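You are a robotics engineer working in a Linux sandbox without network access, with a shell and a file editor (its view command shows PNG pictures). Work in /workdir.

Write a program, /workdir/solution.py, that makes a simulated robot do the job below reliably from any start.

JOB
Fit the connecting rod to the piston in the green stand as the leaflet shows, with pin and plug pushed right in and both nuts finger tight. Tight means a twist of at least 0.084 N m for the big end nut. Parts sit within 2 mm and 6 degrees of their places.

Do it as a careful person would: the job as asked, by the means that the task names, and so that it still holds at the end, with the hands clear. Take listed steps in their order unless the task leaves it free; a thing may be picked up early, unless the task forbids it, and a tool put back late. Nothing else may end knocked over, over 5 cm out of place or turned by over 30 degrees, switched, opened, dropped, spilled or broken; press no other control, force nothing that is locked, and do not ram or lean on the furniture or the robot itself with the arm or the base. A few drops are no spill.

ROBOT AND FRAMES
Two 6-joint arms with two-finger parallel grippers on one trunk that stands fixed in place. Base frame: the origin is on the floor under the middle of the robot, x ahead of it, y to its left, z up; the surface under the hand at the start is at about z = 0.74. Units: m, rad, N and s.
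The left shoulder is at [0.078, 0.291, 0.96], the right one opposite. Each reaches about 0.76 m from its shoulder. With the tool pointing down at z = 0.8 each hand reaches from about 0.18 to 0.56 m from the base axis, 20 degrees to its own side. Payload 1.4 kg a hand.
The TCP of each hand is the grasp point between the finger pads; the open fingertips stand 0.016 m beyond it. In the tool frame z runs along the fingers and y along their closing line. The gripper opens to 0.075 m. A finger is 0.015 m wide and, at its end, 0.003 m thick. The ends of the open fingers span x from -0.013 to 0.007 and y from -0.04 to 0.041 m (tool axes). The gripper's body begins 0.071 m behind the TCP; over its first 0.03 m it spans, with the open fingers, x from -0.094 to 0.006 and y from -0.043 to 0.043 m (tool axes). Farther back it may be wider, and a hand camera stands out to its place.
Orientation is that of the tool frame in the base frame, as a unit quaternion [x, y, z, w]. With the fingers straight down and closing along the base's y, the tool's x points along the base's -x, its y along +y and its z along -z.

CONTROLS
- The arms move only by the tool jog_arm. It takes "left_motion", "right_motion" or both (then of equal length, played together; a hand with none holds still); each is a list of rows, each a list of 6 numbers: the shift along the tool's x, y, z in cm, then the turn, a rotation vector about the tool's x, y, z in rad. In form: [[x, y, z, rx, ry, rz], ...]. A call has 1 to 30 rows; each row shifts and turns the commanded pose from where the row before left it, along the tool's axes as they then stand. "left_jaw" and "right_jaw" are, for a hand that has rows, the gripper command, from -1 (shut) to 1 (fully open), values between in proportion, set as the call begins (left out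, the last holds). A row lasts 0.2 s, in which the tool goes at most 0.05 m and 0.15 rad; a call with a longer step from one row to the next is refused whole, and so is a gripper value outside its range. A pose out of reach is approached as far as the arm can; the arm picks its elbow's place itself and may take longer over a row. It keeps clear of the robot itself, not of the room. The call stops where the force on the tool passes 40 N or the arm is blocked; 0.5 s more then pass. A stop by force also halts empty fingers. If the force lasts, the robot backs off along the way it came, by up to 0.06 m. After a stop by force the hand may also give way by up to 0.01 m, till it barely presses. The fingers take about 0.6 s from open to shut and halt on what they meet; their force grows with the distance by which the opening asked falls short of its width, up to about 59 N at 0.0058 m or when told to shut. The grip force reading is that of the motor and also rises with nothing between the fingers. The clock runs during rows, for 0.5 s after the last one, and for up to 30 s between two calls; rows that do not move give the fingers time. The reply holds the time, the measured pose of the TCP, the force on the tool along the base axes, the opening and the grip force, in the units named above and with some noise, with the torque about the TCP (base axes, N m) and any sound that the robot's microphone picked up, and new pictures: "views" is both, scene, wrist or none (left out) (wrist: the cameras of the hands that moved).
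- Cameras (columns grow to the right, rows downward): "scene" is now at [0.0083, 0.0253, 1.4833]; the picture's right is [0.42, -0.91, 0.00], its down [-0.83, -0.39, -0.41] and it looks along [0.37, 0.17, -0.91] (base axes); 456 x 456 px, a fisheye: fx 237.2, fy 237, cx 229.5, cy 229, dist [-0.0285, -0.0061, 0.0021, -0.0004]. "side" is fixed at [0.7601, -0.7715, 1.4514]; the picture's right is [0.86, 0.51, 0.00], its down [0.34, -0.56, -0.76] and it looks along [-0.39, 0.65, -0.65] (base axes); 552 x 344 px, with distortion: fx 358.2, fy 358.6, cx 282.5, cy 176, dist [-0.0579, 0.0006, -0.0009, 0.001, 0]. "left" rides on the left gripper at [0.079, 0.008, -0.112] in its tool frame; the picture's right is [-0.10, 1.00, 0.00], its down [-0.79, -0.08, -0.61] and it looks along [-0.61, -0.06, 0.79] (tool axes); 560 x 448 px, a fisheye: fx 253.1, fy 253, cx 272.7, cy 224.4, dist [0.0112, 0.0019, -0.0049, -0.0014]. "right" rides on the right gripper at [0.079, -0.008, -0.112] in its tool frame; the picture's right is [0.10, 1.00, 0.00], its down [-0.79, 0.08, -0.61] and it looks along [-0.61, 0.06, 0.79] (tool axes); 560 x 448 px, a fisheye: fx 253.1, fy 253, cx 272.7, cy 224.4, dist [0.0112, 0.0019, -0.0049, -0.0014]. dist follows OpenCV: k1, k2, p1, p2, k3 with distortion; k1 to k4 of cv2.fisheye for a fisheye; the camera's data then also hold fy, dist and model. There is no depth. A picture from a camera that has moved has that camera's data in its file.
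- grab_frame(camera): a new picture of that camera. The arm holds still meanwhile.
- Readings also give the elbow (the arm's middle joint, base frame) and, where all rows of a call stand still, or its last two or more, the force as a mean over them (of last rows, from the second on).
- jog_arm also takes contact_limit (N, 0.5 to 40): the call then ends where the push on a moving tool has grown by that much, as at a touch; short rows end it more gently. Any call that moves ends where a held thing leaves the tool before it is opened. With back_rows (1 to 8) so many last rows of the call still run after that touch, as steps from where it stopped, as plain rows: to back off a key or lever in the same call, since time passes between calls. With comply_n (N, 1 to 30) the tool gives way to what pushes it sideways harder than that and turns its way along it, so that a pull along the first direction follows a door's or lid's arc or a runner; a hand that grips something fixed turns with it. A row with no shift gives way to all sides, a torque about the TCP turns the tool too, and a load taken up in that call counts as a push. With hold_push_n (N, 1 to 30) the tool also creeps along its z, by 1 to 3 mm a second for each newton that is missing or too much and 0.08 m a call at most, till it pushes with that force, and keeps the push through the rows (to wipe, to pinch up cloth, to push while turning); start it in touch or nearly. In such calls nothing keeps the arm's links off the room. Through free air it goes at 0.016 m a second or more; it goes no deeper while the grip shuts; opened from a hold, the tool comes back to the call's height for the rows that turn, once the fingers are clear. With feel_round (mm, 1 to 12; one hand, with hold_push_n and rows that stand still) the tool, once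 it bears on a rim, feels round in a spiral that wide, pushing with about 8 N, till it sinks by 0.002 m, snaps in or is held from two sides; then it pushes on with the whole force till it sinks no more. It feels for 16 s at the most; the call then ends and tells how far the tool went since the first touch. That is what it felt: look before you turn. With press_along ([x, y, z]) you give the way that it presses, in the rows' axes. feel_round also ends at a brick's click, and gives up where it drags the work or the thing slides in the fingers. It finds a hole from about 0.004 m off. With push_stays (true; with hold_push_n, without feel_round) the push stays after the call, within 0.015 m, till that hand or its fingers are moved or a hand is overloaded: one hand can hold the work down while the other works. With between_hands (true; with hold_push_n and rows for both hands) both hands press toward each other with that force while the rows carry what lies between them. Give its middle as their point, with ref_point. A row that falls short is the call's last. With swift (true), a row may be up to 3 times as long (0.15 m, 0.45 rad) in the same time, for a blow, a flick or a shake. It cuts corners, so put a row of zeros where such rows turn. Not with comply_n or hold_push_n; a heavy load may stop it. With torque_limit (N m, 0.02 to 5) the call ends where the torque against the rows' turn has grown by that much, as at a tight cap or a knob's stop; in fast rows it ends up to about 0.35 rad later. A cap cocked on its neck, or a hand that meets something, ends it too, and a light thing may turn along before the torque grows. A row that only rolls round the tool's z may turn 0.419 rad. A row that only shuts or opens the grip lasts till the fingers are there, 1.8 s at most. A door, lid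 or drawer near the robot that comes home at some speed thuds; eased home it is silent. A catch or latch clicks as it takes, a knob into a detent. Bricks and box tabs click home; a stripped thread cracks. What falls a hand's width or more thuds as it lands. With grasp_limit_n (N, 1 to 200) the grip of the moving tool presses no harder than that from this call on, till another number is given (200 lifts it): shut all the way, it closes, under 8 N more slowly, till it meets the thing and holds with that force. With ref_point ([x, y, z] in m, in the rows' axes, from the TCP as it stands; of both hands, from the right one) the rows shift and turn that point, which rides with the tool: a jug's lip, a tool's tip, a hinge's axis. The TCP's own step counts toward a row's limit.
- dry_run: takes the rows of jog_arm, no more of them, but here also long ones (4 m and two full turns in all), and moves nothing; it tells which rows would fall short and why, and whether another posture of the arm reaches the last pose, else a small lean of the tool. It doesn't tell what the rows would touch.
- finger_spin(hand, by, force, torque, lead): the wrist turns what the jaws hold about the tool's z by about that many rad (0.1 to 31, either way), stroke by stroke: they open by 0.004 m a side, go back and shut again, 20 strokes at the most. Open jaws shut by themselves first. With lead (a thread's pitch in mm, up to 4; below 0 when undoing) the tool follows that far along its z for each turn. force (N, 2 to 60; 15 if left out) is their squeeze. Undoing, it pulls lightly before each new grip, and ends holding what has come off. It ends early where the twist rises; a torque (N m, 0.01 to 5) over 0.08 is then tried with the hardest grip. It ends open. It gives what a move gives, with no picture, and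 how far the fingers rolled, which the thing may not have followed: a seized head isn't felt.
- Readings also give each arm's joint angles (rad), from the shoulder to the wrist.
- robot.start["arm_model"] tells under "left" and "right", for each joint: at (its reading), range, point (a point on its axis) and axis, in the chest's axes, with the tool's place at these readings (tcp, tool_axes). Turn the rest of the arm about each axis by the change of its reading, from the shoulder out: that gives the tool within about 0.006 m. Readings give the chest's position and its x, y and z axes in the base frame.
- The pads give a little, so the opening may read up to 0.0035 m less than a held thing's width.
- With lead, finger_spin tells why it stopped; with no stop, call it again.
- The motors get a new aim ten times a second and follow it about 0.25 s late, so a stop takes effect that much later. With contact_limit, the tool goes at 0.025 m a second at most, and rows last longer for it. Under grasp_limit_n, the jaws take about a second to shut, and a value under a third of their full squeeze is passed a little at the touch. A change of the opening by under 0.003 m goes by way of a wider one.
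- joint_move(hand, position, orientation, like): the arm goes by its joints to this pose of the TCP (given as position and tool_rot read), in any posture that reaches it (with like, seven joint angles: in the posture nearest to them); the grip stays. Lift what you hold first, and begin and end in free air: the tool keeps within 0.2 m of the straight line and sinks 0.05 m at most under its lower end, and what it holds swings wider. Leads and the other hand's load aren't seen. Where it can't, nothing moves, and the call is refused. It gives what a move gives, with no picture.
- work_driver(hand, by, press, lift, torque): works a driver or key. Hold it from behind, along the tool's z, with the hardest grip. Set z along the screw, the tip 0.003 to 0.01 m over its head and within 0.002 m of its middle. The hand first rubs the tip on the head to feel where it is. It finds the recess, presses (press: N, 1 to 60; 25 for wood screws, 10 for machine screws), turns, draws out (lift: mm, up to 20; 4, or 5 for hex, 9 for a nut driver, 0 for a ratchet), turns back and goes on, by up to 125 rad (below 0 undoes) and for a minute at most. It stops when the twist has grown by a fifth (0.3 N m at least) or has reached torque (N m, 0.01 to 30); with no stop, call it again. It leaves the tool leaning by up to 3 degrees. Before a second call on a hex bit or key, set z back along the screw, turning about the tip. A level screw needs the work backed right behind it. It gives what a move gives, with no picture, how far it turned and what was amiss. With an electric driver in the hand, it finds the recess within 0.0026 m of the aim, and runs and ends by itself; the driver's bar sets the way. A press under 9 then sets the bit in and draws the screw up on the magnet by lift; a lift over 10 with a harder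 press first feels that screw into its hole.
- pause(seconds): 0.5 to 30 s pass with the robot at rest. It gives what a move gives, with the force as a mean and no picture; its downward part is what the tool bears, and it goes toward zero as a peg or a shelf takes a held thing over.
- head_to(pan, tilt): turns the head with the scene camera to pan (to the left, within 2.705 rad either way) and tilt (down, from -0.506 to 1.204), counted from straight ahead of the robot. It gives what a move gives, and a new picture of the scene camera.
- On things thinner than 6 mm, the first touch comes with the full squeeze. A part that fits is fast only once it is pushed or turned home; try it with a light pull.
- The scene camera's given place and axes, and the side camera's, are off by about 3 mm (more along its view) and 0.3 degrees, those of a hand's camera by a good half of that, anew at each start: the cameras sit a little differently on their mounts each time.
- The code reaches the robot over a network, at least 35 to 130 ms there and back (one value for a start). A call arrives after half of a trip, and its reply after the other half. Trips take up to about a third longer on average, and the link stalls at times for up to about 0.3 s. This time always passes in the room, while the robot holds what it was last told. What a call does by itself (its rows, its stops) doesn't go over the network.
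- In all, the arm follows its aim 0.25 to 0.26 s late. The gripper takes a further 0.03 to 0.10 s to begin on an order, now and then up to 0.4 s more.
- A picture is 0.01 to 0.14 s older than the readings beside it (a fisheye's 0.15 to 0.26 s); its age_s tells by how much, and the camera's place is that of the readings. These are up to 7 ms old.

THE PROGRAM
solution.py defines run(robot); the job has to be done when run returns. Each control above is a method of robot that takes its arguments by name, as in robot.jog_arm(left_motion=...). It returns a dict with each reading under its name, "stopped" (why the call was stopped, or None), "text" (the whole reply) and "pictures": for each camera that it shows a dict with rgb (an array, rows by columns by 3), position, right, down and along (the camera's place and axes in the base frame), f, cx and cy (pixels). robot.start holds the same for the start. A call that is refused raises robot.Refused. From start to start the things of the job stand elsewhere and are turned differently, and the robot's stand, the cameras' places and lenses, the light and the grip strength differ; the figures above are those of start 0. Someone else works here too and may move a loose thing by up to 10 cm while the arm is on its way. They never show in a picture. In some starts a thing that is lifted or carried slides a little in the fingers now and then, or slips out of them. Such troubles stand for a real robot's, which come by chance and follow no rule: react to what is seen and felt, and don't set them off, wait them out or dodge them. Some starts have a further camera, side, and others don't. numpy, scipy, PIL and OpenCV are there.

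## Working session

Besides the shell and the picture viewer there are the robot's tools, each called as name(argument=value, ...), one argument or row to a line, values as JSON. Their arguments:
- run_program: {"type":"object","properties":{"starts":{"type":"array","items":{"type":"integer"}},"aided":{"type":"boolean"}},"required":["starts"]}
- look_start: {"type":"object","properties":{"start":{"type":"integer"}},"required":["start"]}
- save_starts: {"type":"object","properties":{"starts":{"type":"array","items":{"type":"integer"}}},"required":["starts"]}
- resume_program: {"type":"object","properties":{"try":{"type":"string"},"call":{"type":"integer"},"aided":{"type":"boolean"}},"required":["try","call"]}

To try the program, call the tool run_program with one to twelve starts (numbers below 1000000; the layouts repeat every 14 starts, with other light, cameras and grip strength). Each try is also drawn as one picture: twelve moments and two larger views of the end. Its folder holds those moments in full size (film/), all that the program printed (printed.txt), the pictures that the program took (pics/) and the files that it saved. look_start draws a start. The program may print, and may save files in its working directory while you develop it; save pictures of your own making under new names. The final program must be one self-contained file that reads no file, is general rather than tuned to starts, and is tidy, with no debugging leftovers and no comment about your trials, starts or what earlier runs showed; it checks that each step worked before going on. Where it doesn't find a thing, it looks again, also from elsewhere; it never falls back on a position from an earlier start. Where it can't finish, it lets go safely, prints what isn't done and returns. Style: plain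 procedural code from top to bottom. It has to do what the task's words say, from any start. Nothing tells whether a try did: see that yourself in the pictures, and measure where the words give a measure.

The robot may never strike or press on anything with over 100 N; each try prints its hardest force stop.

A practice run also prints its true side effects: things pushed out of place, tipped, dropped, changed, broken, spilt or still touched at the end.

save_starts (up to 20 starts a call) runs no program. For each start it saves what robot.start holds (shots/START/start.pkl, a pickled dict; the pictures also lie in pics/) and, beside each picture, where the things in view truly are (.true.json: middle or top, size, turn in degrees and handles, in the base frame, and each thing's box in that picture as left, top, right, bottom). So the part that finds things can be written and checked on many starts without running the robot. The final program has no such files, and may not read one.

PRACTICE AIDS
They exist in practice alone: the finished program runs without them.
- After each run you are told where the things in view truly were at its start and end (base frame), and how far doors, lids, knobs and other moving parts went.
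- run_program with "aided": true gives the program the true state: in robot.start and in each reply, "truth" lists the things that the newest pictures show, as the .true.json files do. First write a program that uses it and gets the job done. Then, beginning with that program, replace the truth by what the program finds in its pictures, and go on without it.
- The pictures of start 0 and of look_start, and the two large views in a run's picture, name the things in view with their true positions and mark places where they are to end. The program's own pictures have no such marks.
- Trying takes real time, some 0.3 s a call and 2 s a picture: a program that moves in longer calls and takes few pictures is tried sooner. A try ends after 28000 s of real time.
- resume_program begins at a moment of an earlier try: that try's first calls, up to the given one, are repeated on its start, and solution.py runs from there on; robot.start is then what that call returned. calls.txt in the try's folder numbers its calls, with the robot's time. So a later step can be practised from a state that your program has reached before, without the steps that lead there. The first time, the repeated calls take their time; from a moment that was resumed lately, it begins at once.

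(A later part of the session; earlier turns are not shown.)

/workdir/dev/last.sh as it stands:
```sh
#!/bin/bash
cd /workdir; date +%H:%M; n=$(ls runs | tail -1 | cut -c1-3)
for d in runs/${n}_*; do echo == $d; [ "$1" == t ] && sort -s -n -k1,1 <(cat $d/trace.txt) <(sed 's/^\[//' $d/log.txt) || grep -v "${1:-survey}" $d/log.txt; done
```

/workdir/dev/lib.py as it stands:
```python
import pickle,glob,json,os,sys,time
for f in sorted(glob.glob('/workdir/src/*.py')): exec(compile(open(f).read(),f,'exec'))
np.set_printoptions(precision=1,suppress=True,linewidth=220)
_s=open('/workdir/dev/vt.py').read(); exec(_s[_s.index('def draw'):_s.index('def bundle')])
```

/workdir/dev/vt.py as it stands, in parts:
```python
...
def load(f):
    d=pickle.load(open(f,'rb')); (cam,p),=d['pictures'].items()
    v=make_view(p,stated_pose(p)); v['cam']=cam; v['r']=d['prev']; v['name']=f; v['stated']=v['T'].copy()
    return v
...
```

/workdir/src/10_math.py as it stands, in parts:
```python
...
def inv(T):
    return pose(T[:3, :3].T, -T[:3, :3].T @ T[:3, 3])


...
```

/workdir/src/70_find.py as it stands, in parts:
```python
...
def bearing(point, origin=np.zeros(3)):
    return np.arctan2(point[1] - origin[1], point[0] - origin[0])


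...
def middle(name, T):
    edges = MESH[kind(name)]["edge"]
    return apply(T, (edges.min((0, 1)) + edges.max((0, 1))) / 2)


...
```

```bash
cd /workdir; dev/last.sh
```

```text
16:53
== runs/019_start0
[98 208s 29s] J4 1 0.02 2 [12.6 16.  -8.1  3.6 14.6 13.6]
[104 223s 47s] J4 1 0.02 5 [ 9.8 17.2  8.8  4.8 10.1 18.5]
[110 235s 62s] J4 -1 0.02 2 [ 9.1 14.9 11.8 11.  17.1  7.9]
[116 250s 82s] J4 -1 0.02 5 [ 5.9  8.9 -3.4 13.2  3.9  4.8]
[122 262s 98s] J5 1 0.02 2 [-1.7 -1.7  0.9  3.6  3.6 -3. ]
[128 277s 117s] J5 1 0.02 5 [ 0.1 -4.9  2.7 -2.9  0.6 -2.9]
[134 289s 132s] J2 1 0.02 2 [-1.9  3.8 -3.3 -5.4  2.6 -4.5]
[140 304s 152s] J2 1 0.02 5 [ -3.4  -3.5  -3.2  -9.6  -7.3 -10. ]
[142 307s 158s]   fit ['stand'] 0.73 [-0.8 -0.3 -0.5  0.6  2.4 -0.6]
[142 307s 158s]   fit ['piston'] 0.66 [ 0.  -0.2 -0.2 -0.7  1.  -0.1]
[142 307s 158s]   fit ['rod'] 0.51 [ -0.8  -0.4   0.3 -10.1  48.3  -4.7]
[143 310s 162s] before [-2.4  4.3 25.6] [-1.7  4.  25.6]
[144 330s 195s] NOTE jog_arm None the left tool went since the first touch: [-0.0019, -0.0002, -0.0018]
[145 331s 197s] before [15.2 -3.7 26.2] [-2.8  7.9 23.6]
[146 345s 218s] NOTE jog_arm stopped in row 10 (left hand): it sank and bears again, or is held from two sides; the commanded pose is now the measured one the left tool went since the first touch: [-0.0004, 0.0034, -0.0066] | stopped in row 10 (left hand): it sank and bears again, or is held from two sides; the commanded pose is now the measured one
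[148 347s 221s] before [19.5 -4.1 22.4] [-5.9 14.5 16.7]
[149 365s 251s] NOTE jog_arm None the left tool went since the first touch: [0.001, 0.0003, 0.0015]
[150 365s 253s] after [24.1 -4.5 26.5] [-9.3 16.2 17.5]
[153 371s 262s]   fit ['stand'] 0.71 [ 0.9  2.1 -0.4  0.9  0.7  4.3]
[153 371s 262s]   fit ['piston'] 0.59 [ 0.2  0.6 -0.1 -0.   0.3 -3.7]
[153 371s 262s]   fit ['piston'] 0.62 [ 0.8  0.5 -0.4 -2.9 -0.6 -8.3]
[153 371s 262s]   fit ['rod'] 0.52 [   0.2    1.3    3.    17.3 -188.8  -41.3]
[154 375s 267s] before [-5.5  1.8 22.9] [-4.1  0.7 22.9]
[155 386s 283s] NOTE jog_arm stopped in row 10 (left hand): it sank and bears again, or is held from two sides; the commanded pose is now the measured one the left tool went since the first touch: [-0.0071, -0.0034, -0.0181] | stopped in row 10 (left hand): it sank and bears again, or is held from two sides; the commanded pose is now the measured one
[157 387s 287s] before [ 1.9 -9.   5.8] [-10.   -4.7   4.9]
[158 405s 319s] NOTE jog_arm None the left tool went since the first touch: [-0.0042, -0.0003, -0.0002]
[159 406s 320s] before [  5.1 -10.    7. ] [-19.1  -2.4   3.4]
[160 424s 352s] NOTE jog_arm None the left tool went since the first touch: [0.0001, -0.0072, -0.0025]
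[161 425s 353s] after [  9.3 -17.6   6.1] [-22.4  -9.3  -0.1]
```

```bash
cd /workdir; cat > dev/t10.py <<'EOF'
exec(open('/workdir/dev/lib.py').read())
for f in ['016_start0/p0154','016_start0/p0158','016_start0/p0166','016_start2/p0202','016_start2/p0211','016_start0/p0056','016_start0/p0071','016_start2/p0059','016_start2/p0081']:
    P=pickle.load(open(f'runs/{f}.pkl','rb'));job=P['job']; S=inv(job['at']['stand']); o=np.array([.57,0 if 'start0' in f else .1,.74])
    print(f,[(n,middle(n,S@job['at'][n])*1e3,(S@job['at'][n])[2,:3]*57.3) for n in ('block','pin') if 'pin' in job['at']] or middle('rod',S@job['at']['rod'])*1e3,[(np.array(t['centre'])-o)*1e3 for t in P['truth'] if t['name'] in (('pin block','gudgeon pin') if 'pin' in job['at'] else ('connecting rod',))], bearing(S[0,:3])*57.3)
EOF
python3 dev/t10.py; python3 dev/pv.py 016_start0 152 154 166 170 names=block,pin,piston zoom=all size=640x500 2>&1 | tail -1;  python3 dev/pv.py 016_start0 154 156 166 170 names=block,pin,piston zoom=pin m=55 size=640x500
```

```text
016_start0/p0154 [('block', array([-110.2, -169.8,    2.3]), array([-1.1, -0.3, 57.3])), ('pin', array([-121.5, -121.5,   13.6]), array([-1.1, -0.3, 57.3]))] [array([-120., -119.,   18.]), array([-108., -167.,    7.])] 0.14995368790546237
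016_start0/p0158 [('block', array([-110.3, -168.9,    4.7]), array([-0. , -0.8, 57.3])), ('pin', array([-122.1, -120. ,   15.5]), array([ 0. , -0.8, 57.3]))] [array([-120., -119.,   18.]), array([-108., -167.,    7.])] 0.14995368790546237
016_start0/p0166 [('block', array([-110. , -168.1,    4.6]), array([ 0. , -0.8, 57.3])), ('pin', array([-121.5, -119.8,   16.4]), array([ 0.1, -0.8, 57.3]))] [array([-121., -119.,   45.]), array([-108., -168.,    7.])] 0.14995368790546237
016_start2/p0202 [('block', array([-184.7, -148.7,    4.4]), array([-1.2, -0.4, 57.3])), ('pin', array([-205.2, -103.5,   15.8]), array([-1.2, -0.4, 57.3]))] [array([-205., -102.,   18.]), array([-184., -147.,    7.])] -0.4517116594911354
016_start2/p0211 [('block', array([-184.4, -148. ,    4.5]), array([-1.2, -0.3, 57.3])), ('pin', array([-204.8, -102.8,   16.5]), array([-0.9, -0.4, 57.3]))] [array([-205., -106.,   43.]), array([-183., -148.,    7.])] -0.4517116594911354
016_start0/p0056 [-139.   102.8    9.1] [array([-138.,  104.,    9.])] 0.14995368790546237
016_start0/p0071 [-241.7  122.5    9.9] [array([-241.,  121.,    9.])] 0.14995368790546237
016_start2/p0059 [-161.1  154.     8. ] [array([-159.,  154.,    9.])] -0.4517116594911354
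016_start2/p0081 [-209.6  153.3    8.9] [array([-209.,  151.,    9.])] -0.4517116594911354
KeyError: 'pin'
```

View /workdir/v/a.png

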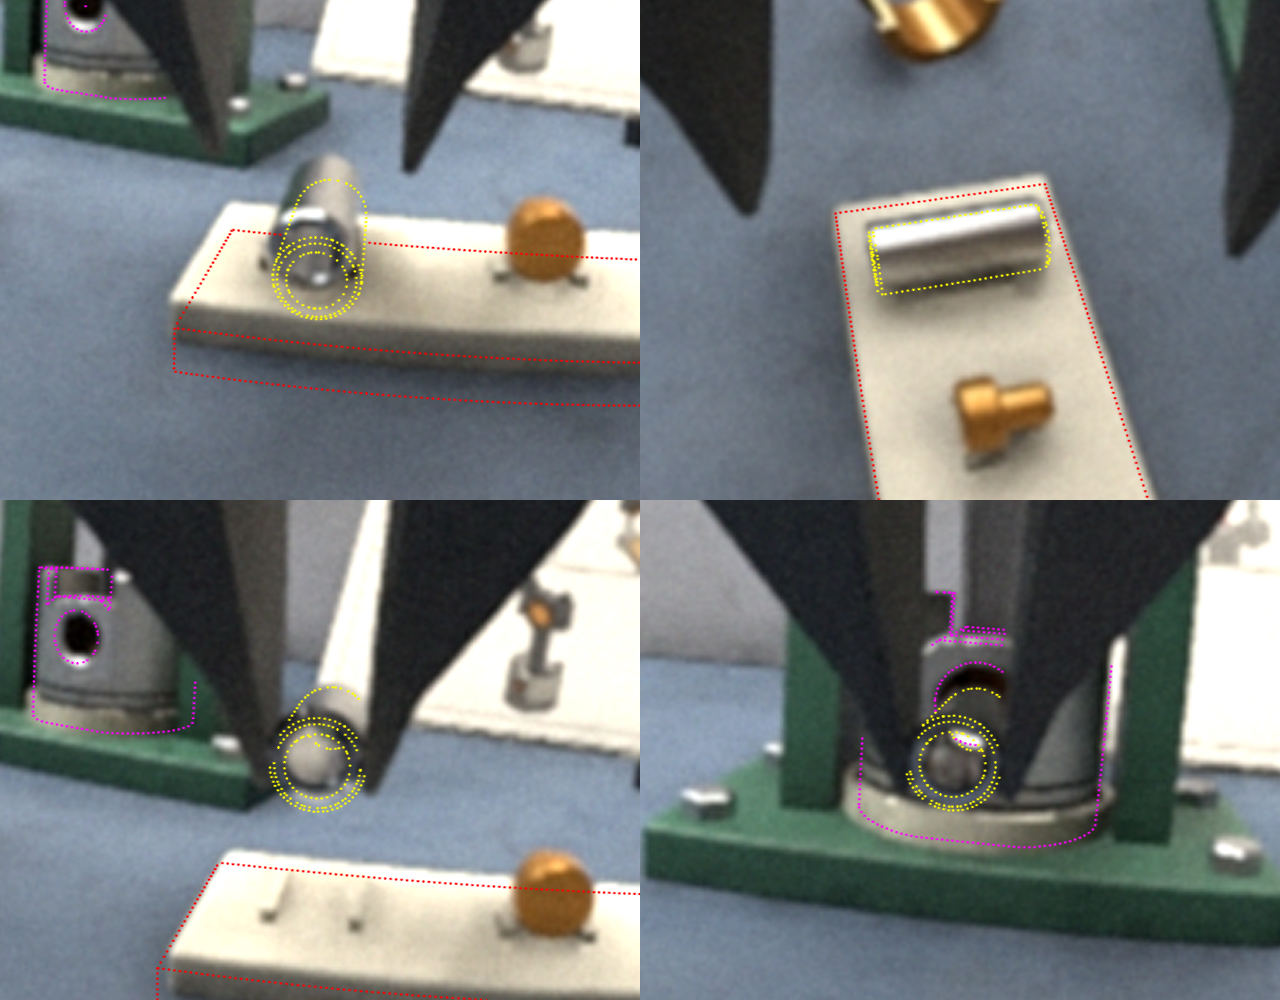

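```bash
cd /workdir; wc -l src/* dev/*.py; cat src/10_math* src/50_arm*
```

```text
   105 src/10_math.py
    70 src/20_mesh.py
    86 src/30_shapes.py
   231 src/40_vision.py
   107 src/45_spot.py
   122 src/50_arm.py
   143 src/55_belief.py
   230 src/60_motion.py
   185 src/70_find.py
   176 src/80_pick.py
    85 src/90_fit.py
    24 dev/a2.py
    18 dev/a3.py
    25 dev/a4.py
    15 dev/a5.py
     7 dev/a6.py
    16 dev/e1.py
    19 dev/e2.py
    40 dev/e3.py
    52 dev/e4.py
    29 dev/e5.py
     7 dev/ed.py
    19 dev/fake.py
    21 dev/fh.py
    23 dev/fk.py
    38 dev/fk2.py
    18 dev/fs.py
    16 dev/fs2.py
    49 dev/kin.py
     4 dev/lib.py
    25 dev/mv0.py
    21 dev/mv1.py
    62 dev/mv2.py
    13 dev/p1.py
    35 dev/p2.py
    13 dev/p3.py
    19 dev/p4.py
    16 dev/p5.py
    60 dev/practice.py
    26 dev/pv.py
    52 dev/shapes.py
    19 dev/show.py
    23 dev/t1.py
     4 dev/t10.py
     6 dev/t2.py
    21 dev/t3.py
    18 dev/t4.py
    13 dev/t5.py
    14 dev/t6.py
    10 dev/t7.py
    21 dev/t8.py
    41 dev/t9.py
    67 dev/vt.py
    25 dev/x1.py
    12 dev/x2.py
    22 dev/x3.py
    23 dev/x4.py
  2661 total
import itertools

import cv2
import numpy as np
from scipy.spatial.transform import Rotation

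HANDS = ("left", "right")
MM = 0.001
DEG = np.pi / 180
BENCH = 0.74
EX, EY, EZ = np.eye(3)
STEEL, COPPER, GREEN, BLACK, CREAM, UNSEEN = range(6)


# ---------------------------------------------------------------- poses

def unit(v):
    v = np.asarray(v, float)
    return v / (np.linalg.norm(v, axis=-1, keepdims=True) + 1e-12)


def norm(v):
    return np.linalg.norm(v, axis=-1)


def skew(v):
    return np.cross(np.eye(3), np.asarray(v, float)[..., None, :])


def rot(vector):
    angle, K = norm(vector)[..., None, None], skew(unit(vector))
    return np.eye(3) + np.sin(angle) * K + (1 - np.cos(angle)) * K @ K


def rotvec(R):
    return Rotation.from_matrix(R).as_rotvec()


def pose(R=np.eye(3), p=(0, 0, 0)):
    T = np.zeros(np.broadcast_shapes(np.shape(R)[:-2], np.shape(p)[:-1]) + (4, 4))
    T[..., :3, :3], T[..., :3, 3], T[..., 3, 3] = R, p, 1
    return T


def shift(x=0.0, y=0.0, z=0.0):
    """A shift given in mm."""
    return pose(p=np.array([x, y, z]) * MM)


def turn(vector, about=np.zeros(3)):
    R = rot(vector)
    return pose(R, about - R @ about)


def inv(T):
    return pose(T[:3, :3].T, -T[:3, :3].T @ T[:3, 3])


def apply(T, points):
    return np.asarray(points) @ T[:3, :3].T + T[:3, 3]


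def square(M):
    """The rotation nearest to M."""
    u, _, vt = np.linalg.svd(M)
    return u @ vt


def nudge(T, d):
    """T shifted by d[:3] and turned by d[3:] about its own origin, both in base axes."""
    return pose(rot(d[..., 3:]) @ T[..., :3, :3], T[..., :3, 3] + d[..., :3])


def between(A, B):
    """The d for which nudge(A, d) is B."""
    return np.r_[B[:3, 3] - A[:3, 3], rotvec(B[:3, :3] @ A[:3, :3].T)]


def blend(A, B, share):
    return nudge(A, share * between(A, B))


def carried(lever):
    """Takes a nudge about one point to the same nudge told about a point that lies a lever away."""
    A = np.zeros(lever.shape[:-1] + (6, 6)) + np.eye(6)
    A[..., :3, 3:] = -skew(lever)
    return A


def both(R):
    """A rotation that acts on both halves of a nudge."""
    return np.block([[R, 0 * R], [0 * R, R]])


def spread(mm, degrees, through=np.eye(6)):
    """Covariance of a nudge, from its usual sizes along and about the axes."""
    root = through * np.r_[np.ones(3) * mm * MM, np.ones(3) * degrees * DEG]
    return root @ root.T


def tool_axes(heading, lean, roll=0.0):
    """Fingers that lean from straight down toward a heading; the camera trails below them."""
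    return rot(EZ * heading) @ rot(-EY * lean) @ np.diag([-1.0, 1, -1]) @ rot(EZ * roll)


# ---------------------------------------------------------------- the arms' geometry

# What an arm's joint angles may be off by, as usual value and spread: per joint a part that wanders as it turns,
# an offset, a scale and an offset that shows only in its play; then a nudge of the hand and one of the whole arm.
ERROR_MEAN = np.r_[np.zeros(13), 2, 2.5, np.zeros(21)] * 1e-3
ERROR_SPREAD = np.r_[0.5, 0.4, 0.6, 1, 1, 1, 20, 20, 20, 35, 35, 45, [2] * 6, [0.7] * 6,
                     [1.5] * 3, [4] * 3, [7] * 3, [20] * 3] * 1e-3

# Per joint: N m for each rad that the motor trails its command, rad of flex for each N m, and rad of play.
STIFFNESS = np.array([80, 80, 80, 10, 10, 10])
FLEX = np.array([1.3, 0.9, 0.5, 4, 3, 2]) * 1e-3
PLAY = np.array([2.4, 2.4, 2.4, 3, 2.8, 1.6]) * 1e-3
MOTORS = [0, 1, 3, 4, 5, 6]
WEIGHT = dict(rod=2.7, cap=1.4)


def make_arm(start, hand):
    """Link lengths and joint limits, with the joints counted alike on both arms."""
    model = start["arm_model"][hand]
    point = np.array(model["point"])[MOTORS] + start["chest position"]
    axis = np.array(model["axis"])[MOTORS]
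    tool = pose(square(np.array(model["tool_axes"]).T), np.add(model["tcp"], start["chest position"]))
    wrist = point[4] + axis[4] * ((point[5] - point[4]) @ axis[4])
    arm = dict(hand=hand, base=np.r_[point[0, :2], point[1, 2]], wrist=apply(inv(tool), wrist),
               links=[norm((point[1] - point[0])[:2]), norm(point[2] - point[1]), norm(point[3] - point[2]),
                      norm(wrist - point[3])], limits=np.zeros((6, 2)))
    q = ideal_joints(arm, tool)[0]
    sense = np.sign((skeleton(arm, q)[2] * axis).sum(1))
    room = np.array(model["range"])[MOTORS] - np.array(model["at"])[MOTORS, None]
    arm["limits"] = np.sort(q[:, None] + sense[:, None] * room, axis=1)
    arm["limits"][2, 0] = 0.2
    arm.update(q=q, sense=sense, zeros=[], error=ERROR_MEAN.copy(), command=read_pose(start, hand), holds=None)
    return arm


def skeleton(arm, q):
    """Tool poses as read, joint places and joint axes, for joint angles of any leading shape."""
    q = np.asarray(q)[..., None]
    out = np.cos(q[..., 0, :]) * EX + np.sin(q[..., 0, :]) * EY
    side = np.cross(EZ, out)
    places = [arm["base"] + 0 * out, arm["base"] + arm["links"][0] * out]
    for i in (1, 2, 3):
        pitch = q[..., 1:i + 1, :].sum(-2)
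        link = np.sin(pitch) * out + np.cos(pitch) * EZ
        places.append(places[-1] + arm["links"][i] * link)
    under = np.cross(side, link)
    z = np.cos(q[..., 4, :]) * link - np.sin(q[..., 4, :]) * side
    x = np.cos(q[..., 5, :]) * under + np.sin(q[..., 5, :]) * np.cross(z, under)
    R = np.stack([x, np.cross(z, x), z], -1)
    return (pose(R, places[-1] - R @ arm["wrist"]), np.stack(places + places[-1:], -2),
            np.stack([EZ + 0 * out, side, side, side, under, z], -2))


def ideal_joints(arm, T):
    """Joint angles for tool poses as read, and the angle to spare at the nearest limit (below 0: out of reach)."""
    inset, upper, fore, last = arm["links"]
    wrist = T[..., :3, 3] + T[..., :3, :3] @ arm["wrist"] - arm["base"]
    out = unit(wrist * [1, 1, 0])
    side = np.cross(EZ, out)
    x, z = T[..., :3, 0], T[..., :3, 2]
    swing = np.arcsin(np.clip(-(z * side).sum(-1), -1, 1))
    pitch = np.pi - np.arctan2((z * out).sum(-1), -z[..., 2])
    under = np.cos(pitch)[..., None] * out - np.sin(pitch)[..., None] * EZ
    roll = np.arctan2((x * np.cross(z, under)).sum(-1), (x * under).sum(-1))
    r = norm(wrist[..., :2]) - inset - last * np.sin(pitch)
    h = wrist[..., 2] - last * np.cos(pitch)
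    stretch = (r * r + h * h - upper ** 2 - fore ** 2) / (2 * upper * fore)
    elbow = np.arccos(np.clip(stretch, -1, 1))
    lift = np.arctan2(r, h) - np.arctan2(fore * np.sin(elbow), upper + fore * np.cos(elbow))
    q = np.stack([np.arctan2(out[..., 1], out[..., 0]), lift, elbow, pitch - lift - elbow, swing, roll], -1)
    return q, np.minimum(q - arm["limits"][:, 0], arm["limits"][:, 1] - q).min(-1)


def statics(arm, q):
    """The tool's pose as read, how each joint nudges it, and the torque of the arm's weight on each joint."""
    T, places, axes = skeleton(arm, q)
    rates = np.concatenate([np.cross(axes, T[..., None, :3, 3] - places), axes], -1).swapaxes(-1, -2)
    grip = T[..., None, :3, :] @ [-0.04, 0, -0.08, 1]
    centres = np.concatenate([(places[..., :5, :] + places[..., 1:, :]) / 2, grip], -2)
    borne = np.triu(np.ones((6, 6))) * [0, 14.7, 9.8, 4.4, 3.4, 5.9]
    moment = borne @ centres - borne.sum(1)[:, None] * places
    return T, rates, (np.cross(moment, -EZ) * axes).sum(-1)


def error_rates(arm, q):
    """The ideal tool pose, and how each of the arm's errors nudges the true one away from it."""
    T, rates, _ = statics(arm, q)
    factors = [np.ones(6), np.ones(6), q - [0, 0.8, 1.2, 0.5, 0, 0], arm["slack"]]
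    return T, np.concatenate([*(rates * f[..., None, :] for f in factors), both(T[..., :3, :3]),
                              carried(T[..., :3, 3] - arm["base"])], -1)


def tool_at(arm, q=None):
    """The true pose of the tool, now or at other joint angles."""
    T, rates = error_rates(arm, arm["q"] if q is None else q)
    return nudge(T, rates @ arm["error"])


def joints_for(arm, T):
    """The joint angles at which the tool truly has these poses, and the angle to spare."""
    q, spare = ideal_joints(arm, T)
    for _ in range(3):
        q, spare = ideal_joints(arm, nudge(T, -error_rates(arm, q)[1] @ arm["error"]))
    return q, spare


def windup(arm, q, lag):
    """How far motors that trail their commands by a lag run ahead of their joints, and how slack their gears are."""
    torque = STIFFNESS * lag - 1.3 * statics(arm, q)[2]
    taken = np.tanh(torque / 0.2)
    return FLEX * torque + PLAY * taken, 1 - taken ** 2


def command_for(arm, q, way, torque=0.0):
    """The tool pose to command for joint angles, allowing for the friction of each joint's way, load and torque."""
    _, rates, weight = statics(arm, q)
    band = np.array([5, 6, 10, 10, 9.5, 10.5]) + np.array([0, 1.8, 0.9, 6.4, 10, 0]) * np.abs(weight)
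    torque = torque + WEIGHT.get(arm["holds"], 0) * rates[..., 2, :]
    lag = (band * way + [0, -1.5, -2.5, 0, 0, 0]) * 1e-3 + (torque + 0.12 * np.abs(torque) * way) / STIFFNESS
    return skeleton(arm, np.clip(q + lag + windup(arm, q, lag)[0], *(arm["limits"] + [0.01, -0.01]).T))[0]
```

```bash
cd /workdir; cat src/55_belief* src/60_motion*
```

```text
# ---------------------------------------------------------------- what is known, and how well
# One covariance covers the errors of both arms and a nudge of every thing. The stand sets the frame.

THINGS = ("stand", "piston", "rod", "pin", "plug", "shell", "cap", "nut 1", "nut 2", "block")


class Unfinished(Exception):
    """A step did not work."""


def slot(name):
    """Where an arm or a thing sits in the covariance."""
    n = len(ERROR_MEAN)
    if name in HANDS:
        return slice(n * HANDS.index(name), n * HANDS.index(name) + n)
    return slice(2 * n + 6 * THINGS.index(name), 2 * n + 6 * THINGS.index(name) + 6)


def kind(name):
    return name.split()[0]


def read_pose(reply, hand):
    return pose(Rotation.from_quat(reply[hand + "_tool_rot"]).as_matrix(), reply[hand + "_position"])


def wander(job, arm, kept):
    """Of each joint's wandering error, keep this share and let the rest be unknown again."""
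    at = slot(arm["hand"]).start + np.arange(6)
    arm["error"][:6] *= kept
    job["cov"][at] *= kept[:, None]
    job["cov"][:, at] *= kept
    job["cov"][at, at] += (1 - kept ** 2) * ERROR_SPREAD[:6] ** 2


def motor_angles(arm, reply):
    """The motors' angles from their own readings and from the tool's, which are rounded in different ways."""
    by_tool = ideal_joints(arm, read_pose(reply, arm["hand"]))[0]
    direct = arm["sense"] * np.array(reply[arm["hand"] + "_joint angles"])[MOTORS]
    if not arm["zeros"] or np.abs(by_tool - arm["q"]).max() > 0.05:
        arm["zeros"].append(by_tool - direct)
    rates = statics(arm, by_tool)[1] * np.repeat([4, 0.6], 3)[:, None]
    return by_tool + np.linalg.solve(rates.T @ rates + np.eye(6), direct + np.mean(arm["zeros"], 0) - by_tool)


def take_readings(job, reply):
    for hand in HANDS:
        arm = job[hand]
        arm["read"], arm["gap"] = read_pose(reply, hand), reply[hand + "_finger_gap"] / MM
        motors = motor_angles(arm, reply)
        arm["lag"] = ideal_joints(arm, arm["command"])[0] - motors
        ahead, arm["slack"] = windup(arm, motors, arm["lag"])
        turned = motors - ahead - arm["q"]
        turned[0] *= np.clip((turned[0] / 0.004) ** 2, 0.25, 1)  # the first joint rests in its play and reads unsteadily
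        wander(job, arm, np.exp(-np.abs(turned) / 0.15))
        arm["q"] = arm["q"] + turned


def make_job(robot):
    variance = np.r_[ERROR_SPREAD, ERROR_SPREAD, np.zeros(6 * len(THINGS))] ** 2
    job = dict(robot=robot, cov=np.diag(variance), at={}, furniture=[], fitted=[], racked=["pin", "plug"],
               random=np.random.default_rng(0))
    for hand in HANDS:
        job[hand] = make_arm(robot.start, hand)
        job[hand]["mount"] = inv(read_pose(robot.start, hand)) @ stated_pose(robot.start["pictures"][hand])
    take_readings(job, robot.start)
    return job


def holder(job, name):
    return next((job[hand] for hand in HANDS if job[hand]["holds"] == name), None)


def where(job, name):
    arm = holder(job, name)
    return tool_at(arm) @ arm["grip"] if arm else job["at"][name]


def believe(job, name, T, covariance):
    """Start afresh with a thing that no hand holds."""
    job["at"][name] = T
    job["cov"][slot(name)] = job["cov"][:, slot(name)] = 0
    job["cov"][slot(name), slot(name)] = covariance


def others(job, name):
    """The meshes of the known things that may hide this one."""
    return [placed(MESH[kind(other)], where(job, other)) for other in job["at"] if other != name]


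def look(job, arm):
    """A new picture from a hand's camera."""
    picture = job["robot"].grab_frame(camera=arm["hand"])["pictures"][arm["hand"]]
    view = make_view(picture, tool_at(arm) @ arm["mount"])
    view["arm"] = arm
    return aimed(job, view)


def aimed(job, view):
    """The view with its camera and the hands in it where they are now believed to be."""
    view["T"] = tool_at(view["arm"]) @ view["arm"]["mount"]
    view["masks"] = [placed(hand_mesh(job[hand]["gap"] + more), tool_at(job[hand]) @ shift(x, 0, 1))
                     for hand in HANDS for more, x in ((-2, -1), (2, 1))]
    return view


def sight(job, view, name, least=0.5):
    """Fit a resting thing in a hand's picture and, if it matches, learn from that about it and the arm."""
    arm, guess, solid = aimed(job, view)["arm"], job["at"][name], MESH[kind(name)]
    T, rates = error_rates(arm, arm["q"])
    carry = carried(guess[:3, 3] - T[:3, 3])
    H = np.zeros((6, len(job["cov"])))
    H[:, slot(name)], H[:, slot(arm["hand"])] = np.eye(6), -carry @ rates
    before = H @ job["cov"] @ H.T + spread(0.2, 0.06, carry)
    found, information, score = search(view, solid, guess, before, others(job, name))
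    if score < 0.62:
        begin = search(view, solid, guess, before + spread(2.5, 0.3, carry), others(job, name))[0]
        again = fit([view], solid, guess, before, others(job, name), (2.5, 2, 2), begin)
        found, information, score = max((found, information, score), again, key=lambda f: f[2])
    if score >= least:
        after = np.linalg.inv(np.linalg.inv(before) + information)
        gain = job["cov"] @ H.T @ np.linalg.inv(before)
        step = gain @ between(guess, found)
        job["cov"] -= gain @ (before - after) @ gain.T
        for hand in HANDS:
            job[hand]["error"] += step[slot(hand)]
        for other in job["at"]:
            job["at"][other] = nudge(job["at"][other], step[slot(other)])
    return score >= least


def sight_held(job, view, covariance):
    """Fit the held thing in its own hand's picture; the covariance is in the thing's axes."""
    arm = aimed(job, view)["arm"]
    name = arm["holds"]
    guess = where(job, name)
    axes = both(guess[:3, :3])
    found, _, score = search(view, MESH[kind(name)], guess, axes @ covariance @ axes.T, others(job, name))
    if score >= 0.4:
        arm["grip"] = inv(tool_at(arm)) @ found
    return score >= 0.4


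# ---------------------------------------------------------------- keeping clear

def hand_balls(gap):
    """Balls (x, y, z, radius) that fill a gripper and its camera, in the tool's frame."""
    balls = [(84, 0, -119, 21)] + [(x, 0, -116, 8) for x in (0, 20, 40, 60)]
    balls += [(-44, 0, z, 34) for z in (-100, -130, -160)]
    balls += [(x, y, -78, 16) for x in (-82, -57, -32, -6) for y in (-32, 0, 32)]
    for z, r, back in ((12, 1.8, -7), (4, 2, -13), (-5, 2.5, -20), (-15, 3, -27), (-29, 6, -36), (-44, 9, -46),
                       (-60, 11, -76)):
        balls += [(x, side * (gap / 2 + r), z, r) for side in (1, -1)
                  for x in np.linspace(back + r, 7 - r, 2 + -back // 18)]
    return np.array(balls) * MM


def box_balls(name):
    """Balls that fill a thing's boxes, in its own frame."""
    balls = []
    for low, high in np.array(BOXES[kind(name)], float):
        r = (high - low).min() / 2
        rows = [np.linspace(a + r, b - r, int(np.ceil((b - a) / r / 1.2 - 0.7))) for a, b in zip(low, high)]
        balls += [(*centre, r) for centre in itertools.product(*rows)]
    return np.array(balls) * MM


def load_balls(arm, gap=None):
    """The balls of a hand together with what it holds."""
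    balls = hand_balls(arm["gap"] if gap is None else gap)
    if not arm["holds"]:
        return balls
    held = box_balls(arm["holds"])
    return np.vstack([balls, np.c_[apply(arm["grip"], held[:, :3]), held[:, 3]]])


def arm_balls(arm, q, balls):
    """Centres and radii of the hand's balls and of balls along the links, at joint readings."""
    T, places = tool_at(arm, q), skeleton(arm, q)[1]
    hand = np.einsum("...ij,nj->...ni", T[..., :3, :3], balls[:, :3]) + T[..., None, :3, 3]
    share = np.linspace(0.2, 1, 5)[:, None]
    links = [places[..., [i], :] * (1 - share) + places[..., [i + 1], :] * share for i in (1, 2)]
    return np.concatenate([hand, *links, places[..., [4], :]], -2), np.r_[balls[:, 3], [0.05] * 10, 0.042]


def box_room(job, centres, radii, ignore):
    """How far balls keep from the furniture and the things that no hand holds."""
    boxes = job["furniture"] + [(T, box) for name, T in job["at"].items() for box in BOXES[kind(name)]
                                if name not in ignore and not holder(job, name)]
    room = np.ones(centres.shape[:-2])
    for T, (low, high) in boxes:
        outside = np.abs(apply(inv(T), centres) - np.add(low, high) / 2 * MM) - np.subtract(high, low) / 2 * MM
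        room = np.minimum(room, (norm(np.maximum(outside, 0)) + np.minimum(outside.max(-1), 0) - radii).min(-1))
    return room


def clearance(job, arm, q, balls, ignore=()):
    """How far the arm keeps from the bench, the things on it and the other arm, at joint readings."""
    centres, radii = arm_balls(arm, q, balls)
    room = np.minimum((centres[..., 2] - BENCH - radii).min(-1) + ("bench" in ignore),
                      box_room(job, centres, radii, ignore))
    other = job[HANDS[1 - HANDS.index(arm["hand"])]]
    for centre, radius in zip(*arm_balls(other, other["q"], load_balls(other)[:20])):
        room = np.minimum(room, (norm(centres - centre) - radii - radius - 0.03).min(-1))
    return room


def joint_line(a, b, step):
    return np.linspace(a, b, int(np.abs((b - a) * [1.4, 1.4, 1, 1, 1, 0.8]).max() / step) + 2)[1:]


def free_path(job, arm, goal, balls, margin=0.025):
    """Joint rows to the goal that keep a margin, or as much of it as the two ends allow."""
    start, random = arm["q"], job["random"]
    ends = clearance(job, arm, np.array([start, goal]), balls)
    for attempt in range(200):
        rise, stray = min(0.015 * attempt, 0.2) * random.uniform(0.3, 1, 2), min(0.006 * attempt, 0.35)
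        bases = [[(start + goal) / 2], [start, goal], [start], [goal]][attempt % 4] if attempt else []
        vias = [np.clip(q + up * np.array([0, -3.2, 1.6, 1, 0, 0]) + random.normal(0, stray, 6),
                        *(arm["limits"] + [0.1, -0.1]).T) for q, up in zip(bases, rise)]
        legs = list(itertools.pairwise([start, *vias, goal]))
        fine = np.vstack([joint_line(a, b, 0.04) for a, b in legs])
        tips = skeleton(arm, np.vstack([start, fine]))[0][:, :3, 3]
        gone = np.cumsum(norm(np.diff(tips, axis=0)))
        need = np.minimum(ends[0] + 0.15 * gone, ends[1] + 0.15 * (gone[-1] - gone)) - 0.004
        near_trunk = norm(tips[:, :2]).min() < 0.24
        if not near_trunk and (clearance(job, arm, fine, balls) >= np.minimum(need, margin)).all():
            return np.vstack([joint_line(a, b, 0.11) for a, b in legs])
    raise Unfinished("no free way for the %s arm" % arm["hand"])


# ---------------------------------------------------------------- moving

def anchor(job, arm):
    """Command the pose that the arm reads, so that the commanded pose is known."""
    T = arm["command"] = arm["read"]
    take_readings(job, job["robot"].joint_move(hand=arm["hand"], position=T[:3, 3].tolist(),
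                                               orientation=Rotation.from_matrix(T[:3, :3]).as_quat().tolist()))


def send(job, arm, commands, gap=None, wait=0, rest=0, **options):
    """Play commanded tool poses, with still rows before and after them. False if the arm was stopped."""
    hand, rows = arm["hand"], [[0.0] * 6] * wait
    for goal in commands:
        step = between(arm["command"], goal)
        n = int(max(norm(step[:3]) / 0.048, norm(step[3:]) / 0.145)) + 1
        for i in range(n):
            R = nudge(arm["command"], step * i / n)[:3, :3]
            rows.append(np.r_[100 * step[:3] @ R / n, step[3:] @ R / n].tolist())
        arm["command"] = goal
    rows += [[0.0] * 6] * rest
    if gap is not None:
        options[hand + "_jaw"] = float(np.clip(gap / 37.5 - 1, -1, 1))
    for first in range(0, len(rows), 30):
        reply = job["robot"].jog_arm(**{hand + "_motion": rows[first:first + 30]}, **options)
        take_readings(job, reply)
        if reply["stopped"] or "out of reach" in reply["text"]:
            anchor(job, arm)
            return False
    return True


def ways_along(arm, rows):
    """For each row of joint angles, the way in which each joint has last turned."""
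    ways, way, last = [], np.zeros(6), arm["q"]
    for q in rows:
        way, last = np.clip(way + (q - last) / 0.002, -1, 1), q
        ways.append(way)
    return np.array(ways)


def run_joints(job, arm, rows, **options):
    """Take the joints through these angles and bring them to rest."""
    ways = ways_along(arm, rows)
    rows, ways = np.vstack([rows, [rows[-1]] * 4]), np.vstack([ways, [ways[-1]] * 3, np.zeros(6)])
    return send(job, arm, command_for(arm, rows, ways), **options)


def follow(job, arm, poses, **options):
    """Take the tool through these true poses."""
    rows, spare = joints_for(arm, np.array(poses))
    if spare.min() < -0.12:
        raise Unfinished("the %s arm does not reach" % arm["hand"])
    return run_joints(job, arm, rows, **options)


def line(A, B, mm):
    """Poses from A to B, about so many mm apart."""
    step = between(A, B)
    n = int(max(norm(step[:3]), 0.1 * norm(step[3:])) / (mm * MM)) + 1
    return [nudge(A, step * (i + 1) / n) for i in range(n)]


def travel(job, arm, T, gap=None):
    """Go to a true pose by a free way."""
    goal, spare = joints_for(arm, T)
    if spare < -0.05:
        raise Unfinished("the %s arm does not reach" % arm["hand"])
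    balls = load_balls(arm) if gap is None else np.vstack([load_balls(arm), hand_balls(gap)])
    for _ in range(3):
        rows = np.vstack([arm["q"], free_path(job, arm, goal, balls)])
        eased = goal + np.outer([0.45, 0.15, 0.04, 0], rows[-2] - goal)
        if run_joints(job, arm, np.vstack([rows[1:-1], eased]), gap=gap):
            return
    raise Unfinished("the %s arm was stopped on its way" % arm["hand"])


def step_joints(job, arm, steps, more=0.0, rest=1, **options):
    """Turn some joints by small angles; the others are left to their friction, which holds them still."""
    way = np.sign(steps)
    return send(job, arm, command_for(arm, arm["q"] + steps + more * way, way), rest=rest, **options)


def relax(job, arm, **options):
    """Let the arm stay where it is without pushing."""
    step_joints(job, arm, np.zeros((1, 6)), **options)


def point_rates(arm, point):
    """How each joint nudges the tool, told about a point of the tool's frame."""
    return carried(tool_at(arm)[:3, :3] @ point) @ statics(arm, arm["q"])[1]


def trim(job, arm, point, target, within=0.5, above=None):
    """Bring a point of the tool to a target, to within so many mm, by the shoulder and two wrist joints.

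    With above, the point stays about that many mm higher, on the arc along which the shoulder will lower it."""
    joints, more, last = [1, 3, 4], np.zeros(6), np.zeros(6)
    for _ in range(14):
        rates = point_rates(arm, point)[:3, joints] / MM
        angles = np.linalg.solve(rates, (target - apply(tool_at(arm), point)) / MM)
        allowed = within / norm(rates.T)
        if above is not None:
            angles[0] += above / rates[2, 0]
            allowed[0] = 0.5 * above / norm(rates[:, 0])
        step = np.zeros(6)
        step[joints] = angles * (np.abs(angles) > allowed)
        if not step.any() or norm(rates @ angles) > 15:
            break
        more = np.where(step * last > 0.5 * last ** 2, more + 0.002, 0.0)
        step_joints(job, arm, step[None], more)
        last = step
    return not step.any()


def lower(job, arm, point, mm):
    """Lower a point of the tool by the shoulder alone, which adds no sideways jitter."""
    step = np.eye(6)[1] * -mm * MM / point_rates(arm, point)[2, 1]
    step_joints(job, arm, np.linspace(0, 1, int(abs(mm) / 2) + 2)[1:, None] * step, rest=2)


def bear(job, arm, T, point, loads, **options):
    """From a true pose, bear with each load in turn (force and torque, base axes) at a point of the tool."""
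    torque = np.array(loads) @ point_rates(arm, point)
    q = joints_for(arm, T)[0] + 0 * torque
    return send(job, arm, command_for(arm, q, np.tanh(torque / STIFFNESS / 0.01), torque), **options)


def set_gap(job, arm, gap, **options):
    """Open or shut the fingers with the arm at rest."""
    relax(job, arm, gap=gap, rest=5, **options)


def rest_pose(arm):
    side = 1 if arm["hand"] == "left" else -1
    return tool_at(arm, np.array([0.95 * side, 0.05, 1.5, 1.35, 0, 0]))


def park(job, arm):
    if norm(between(tool_at(arm), rest_pose(arm))[:3]) > 0.03:
        travel(job, arm, rest_pose(arm))
```

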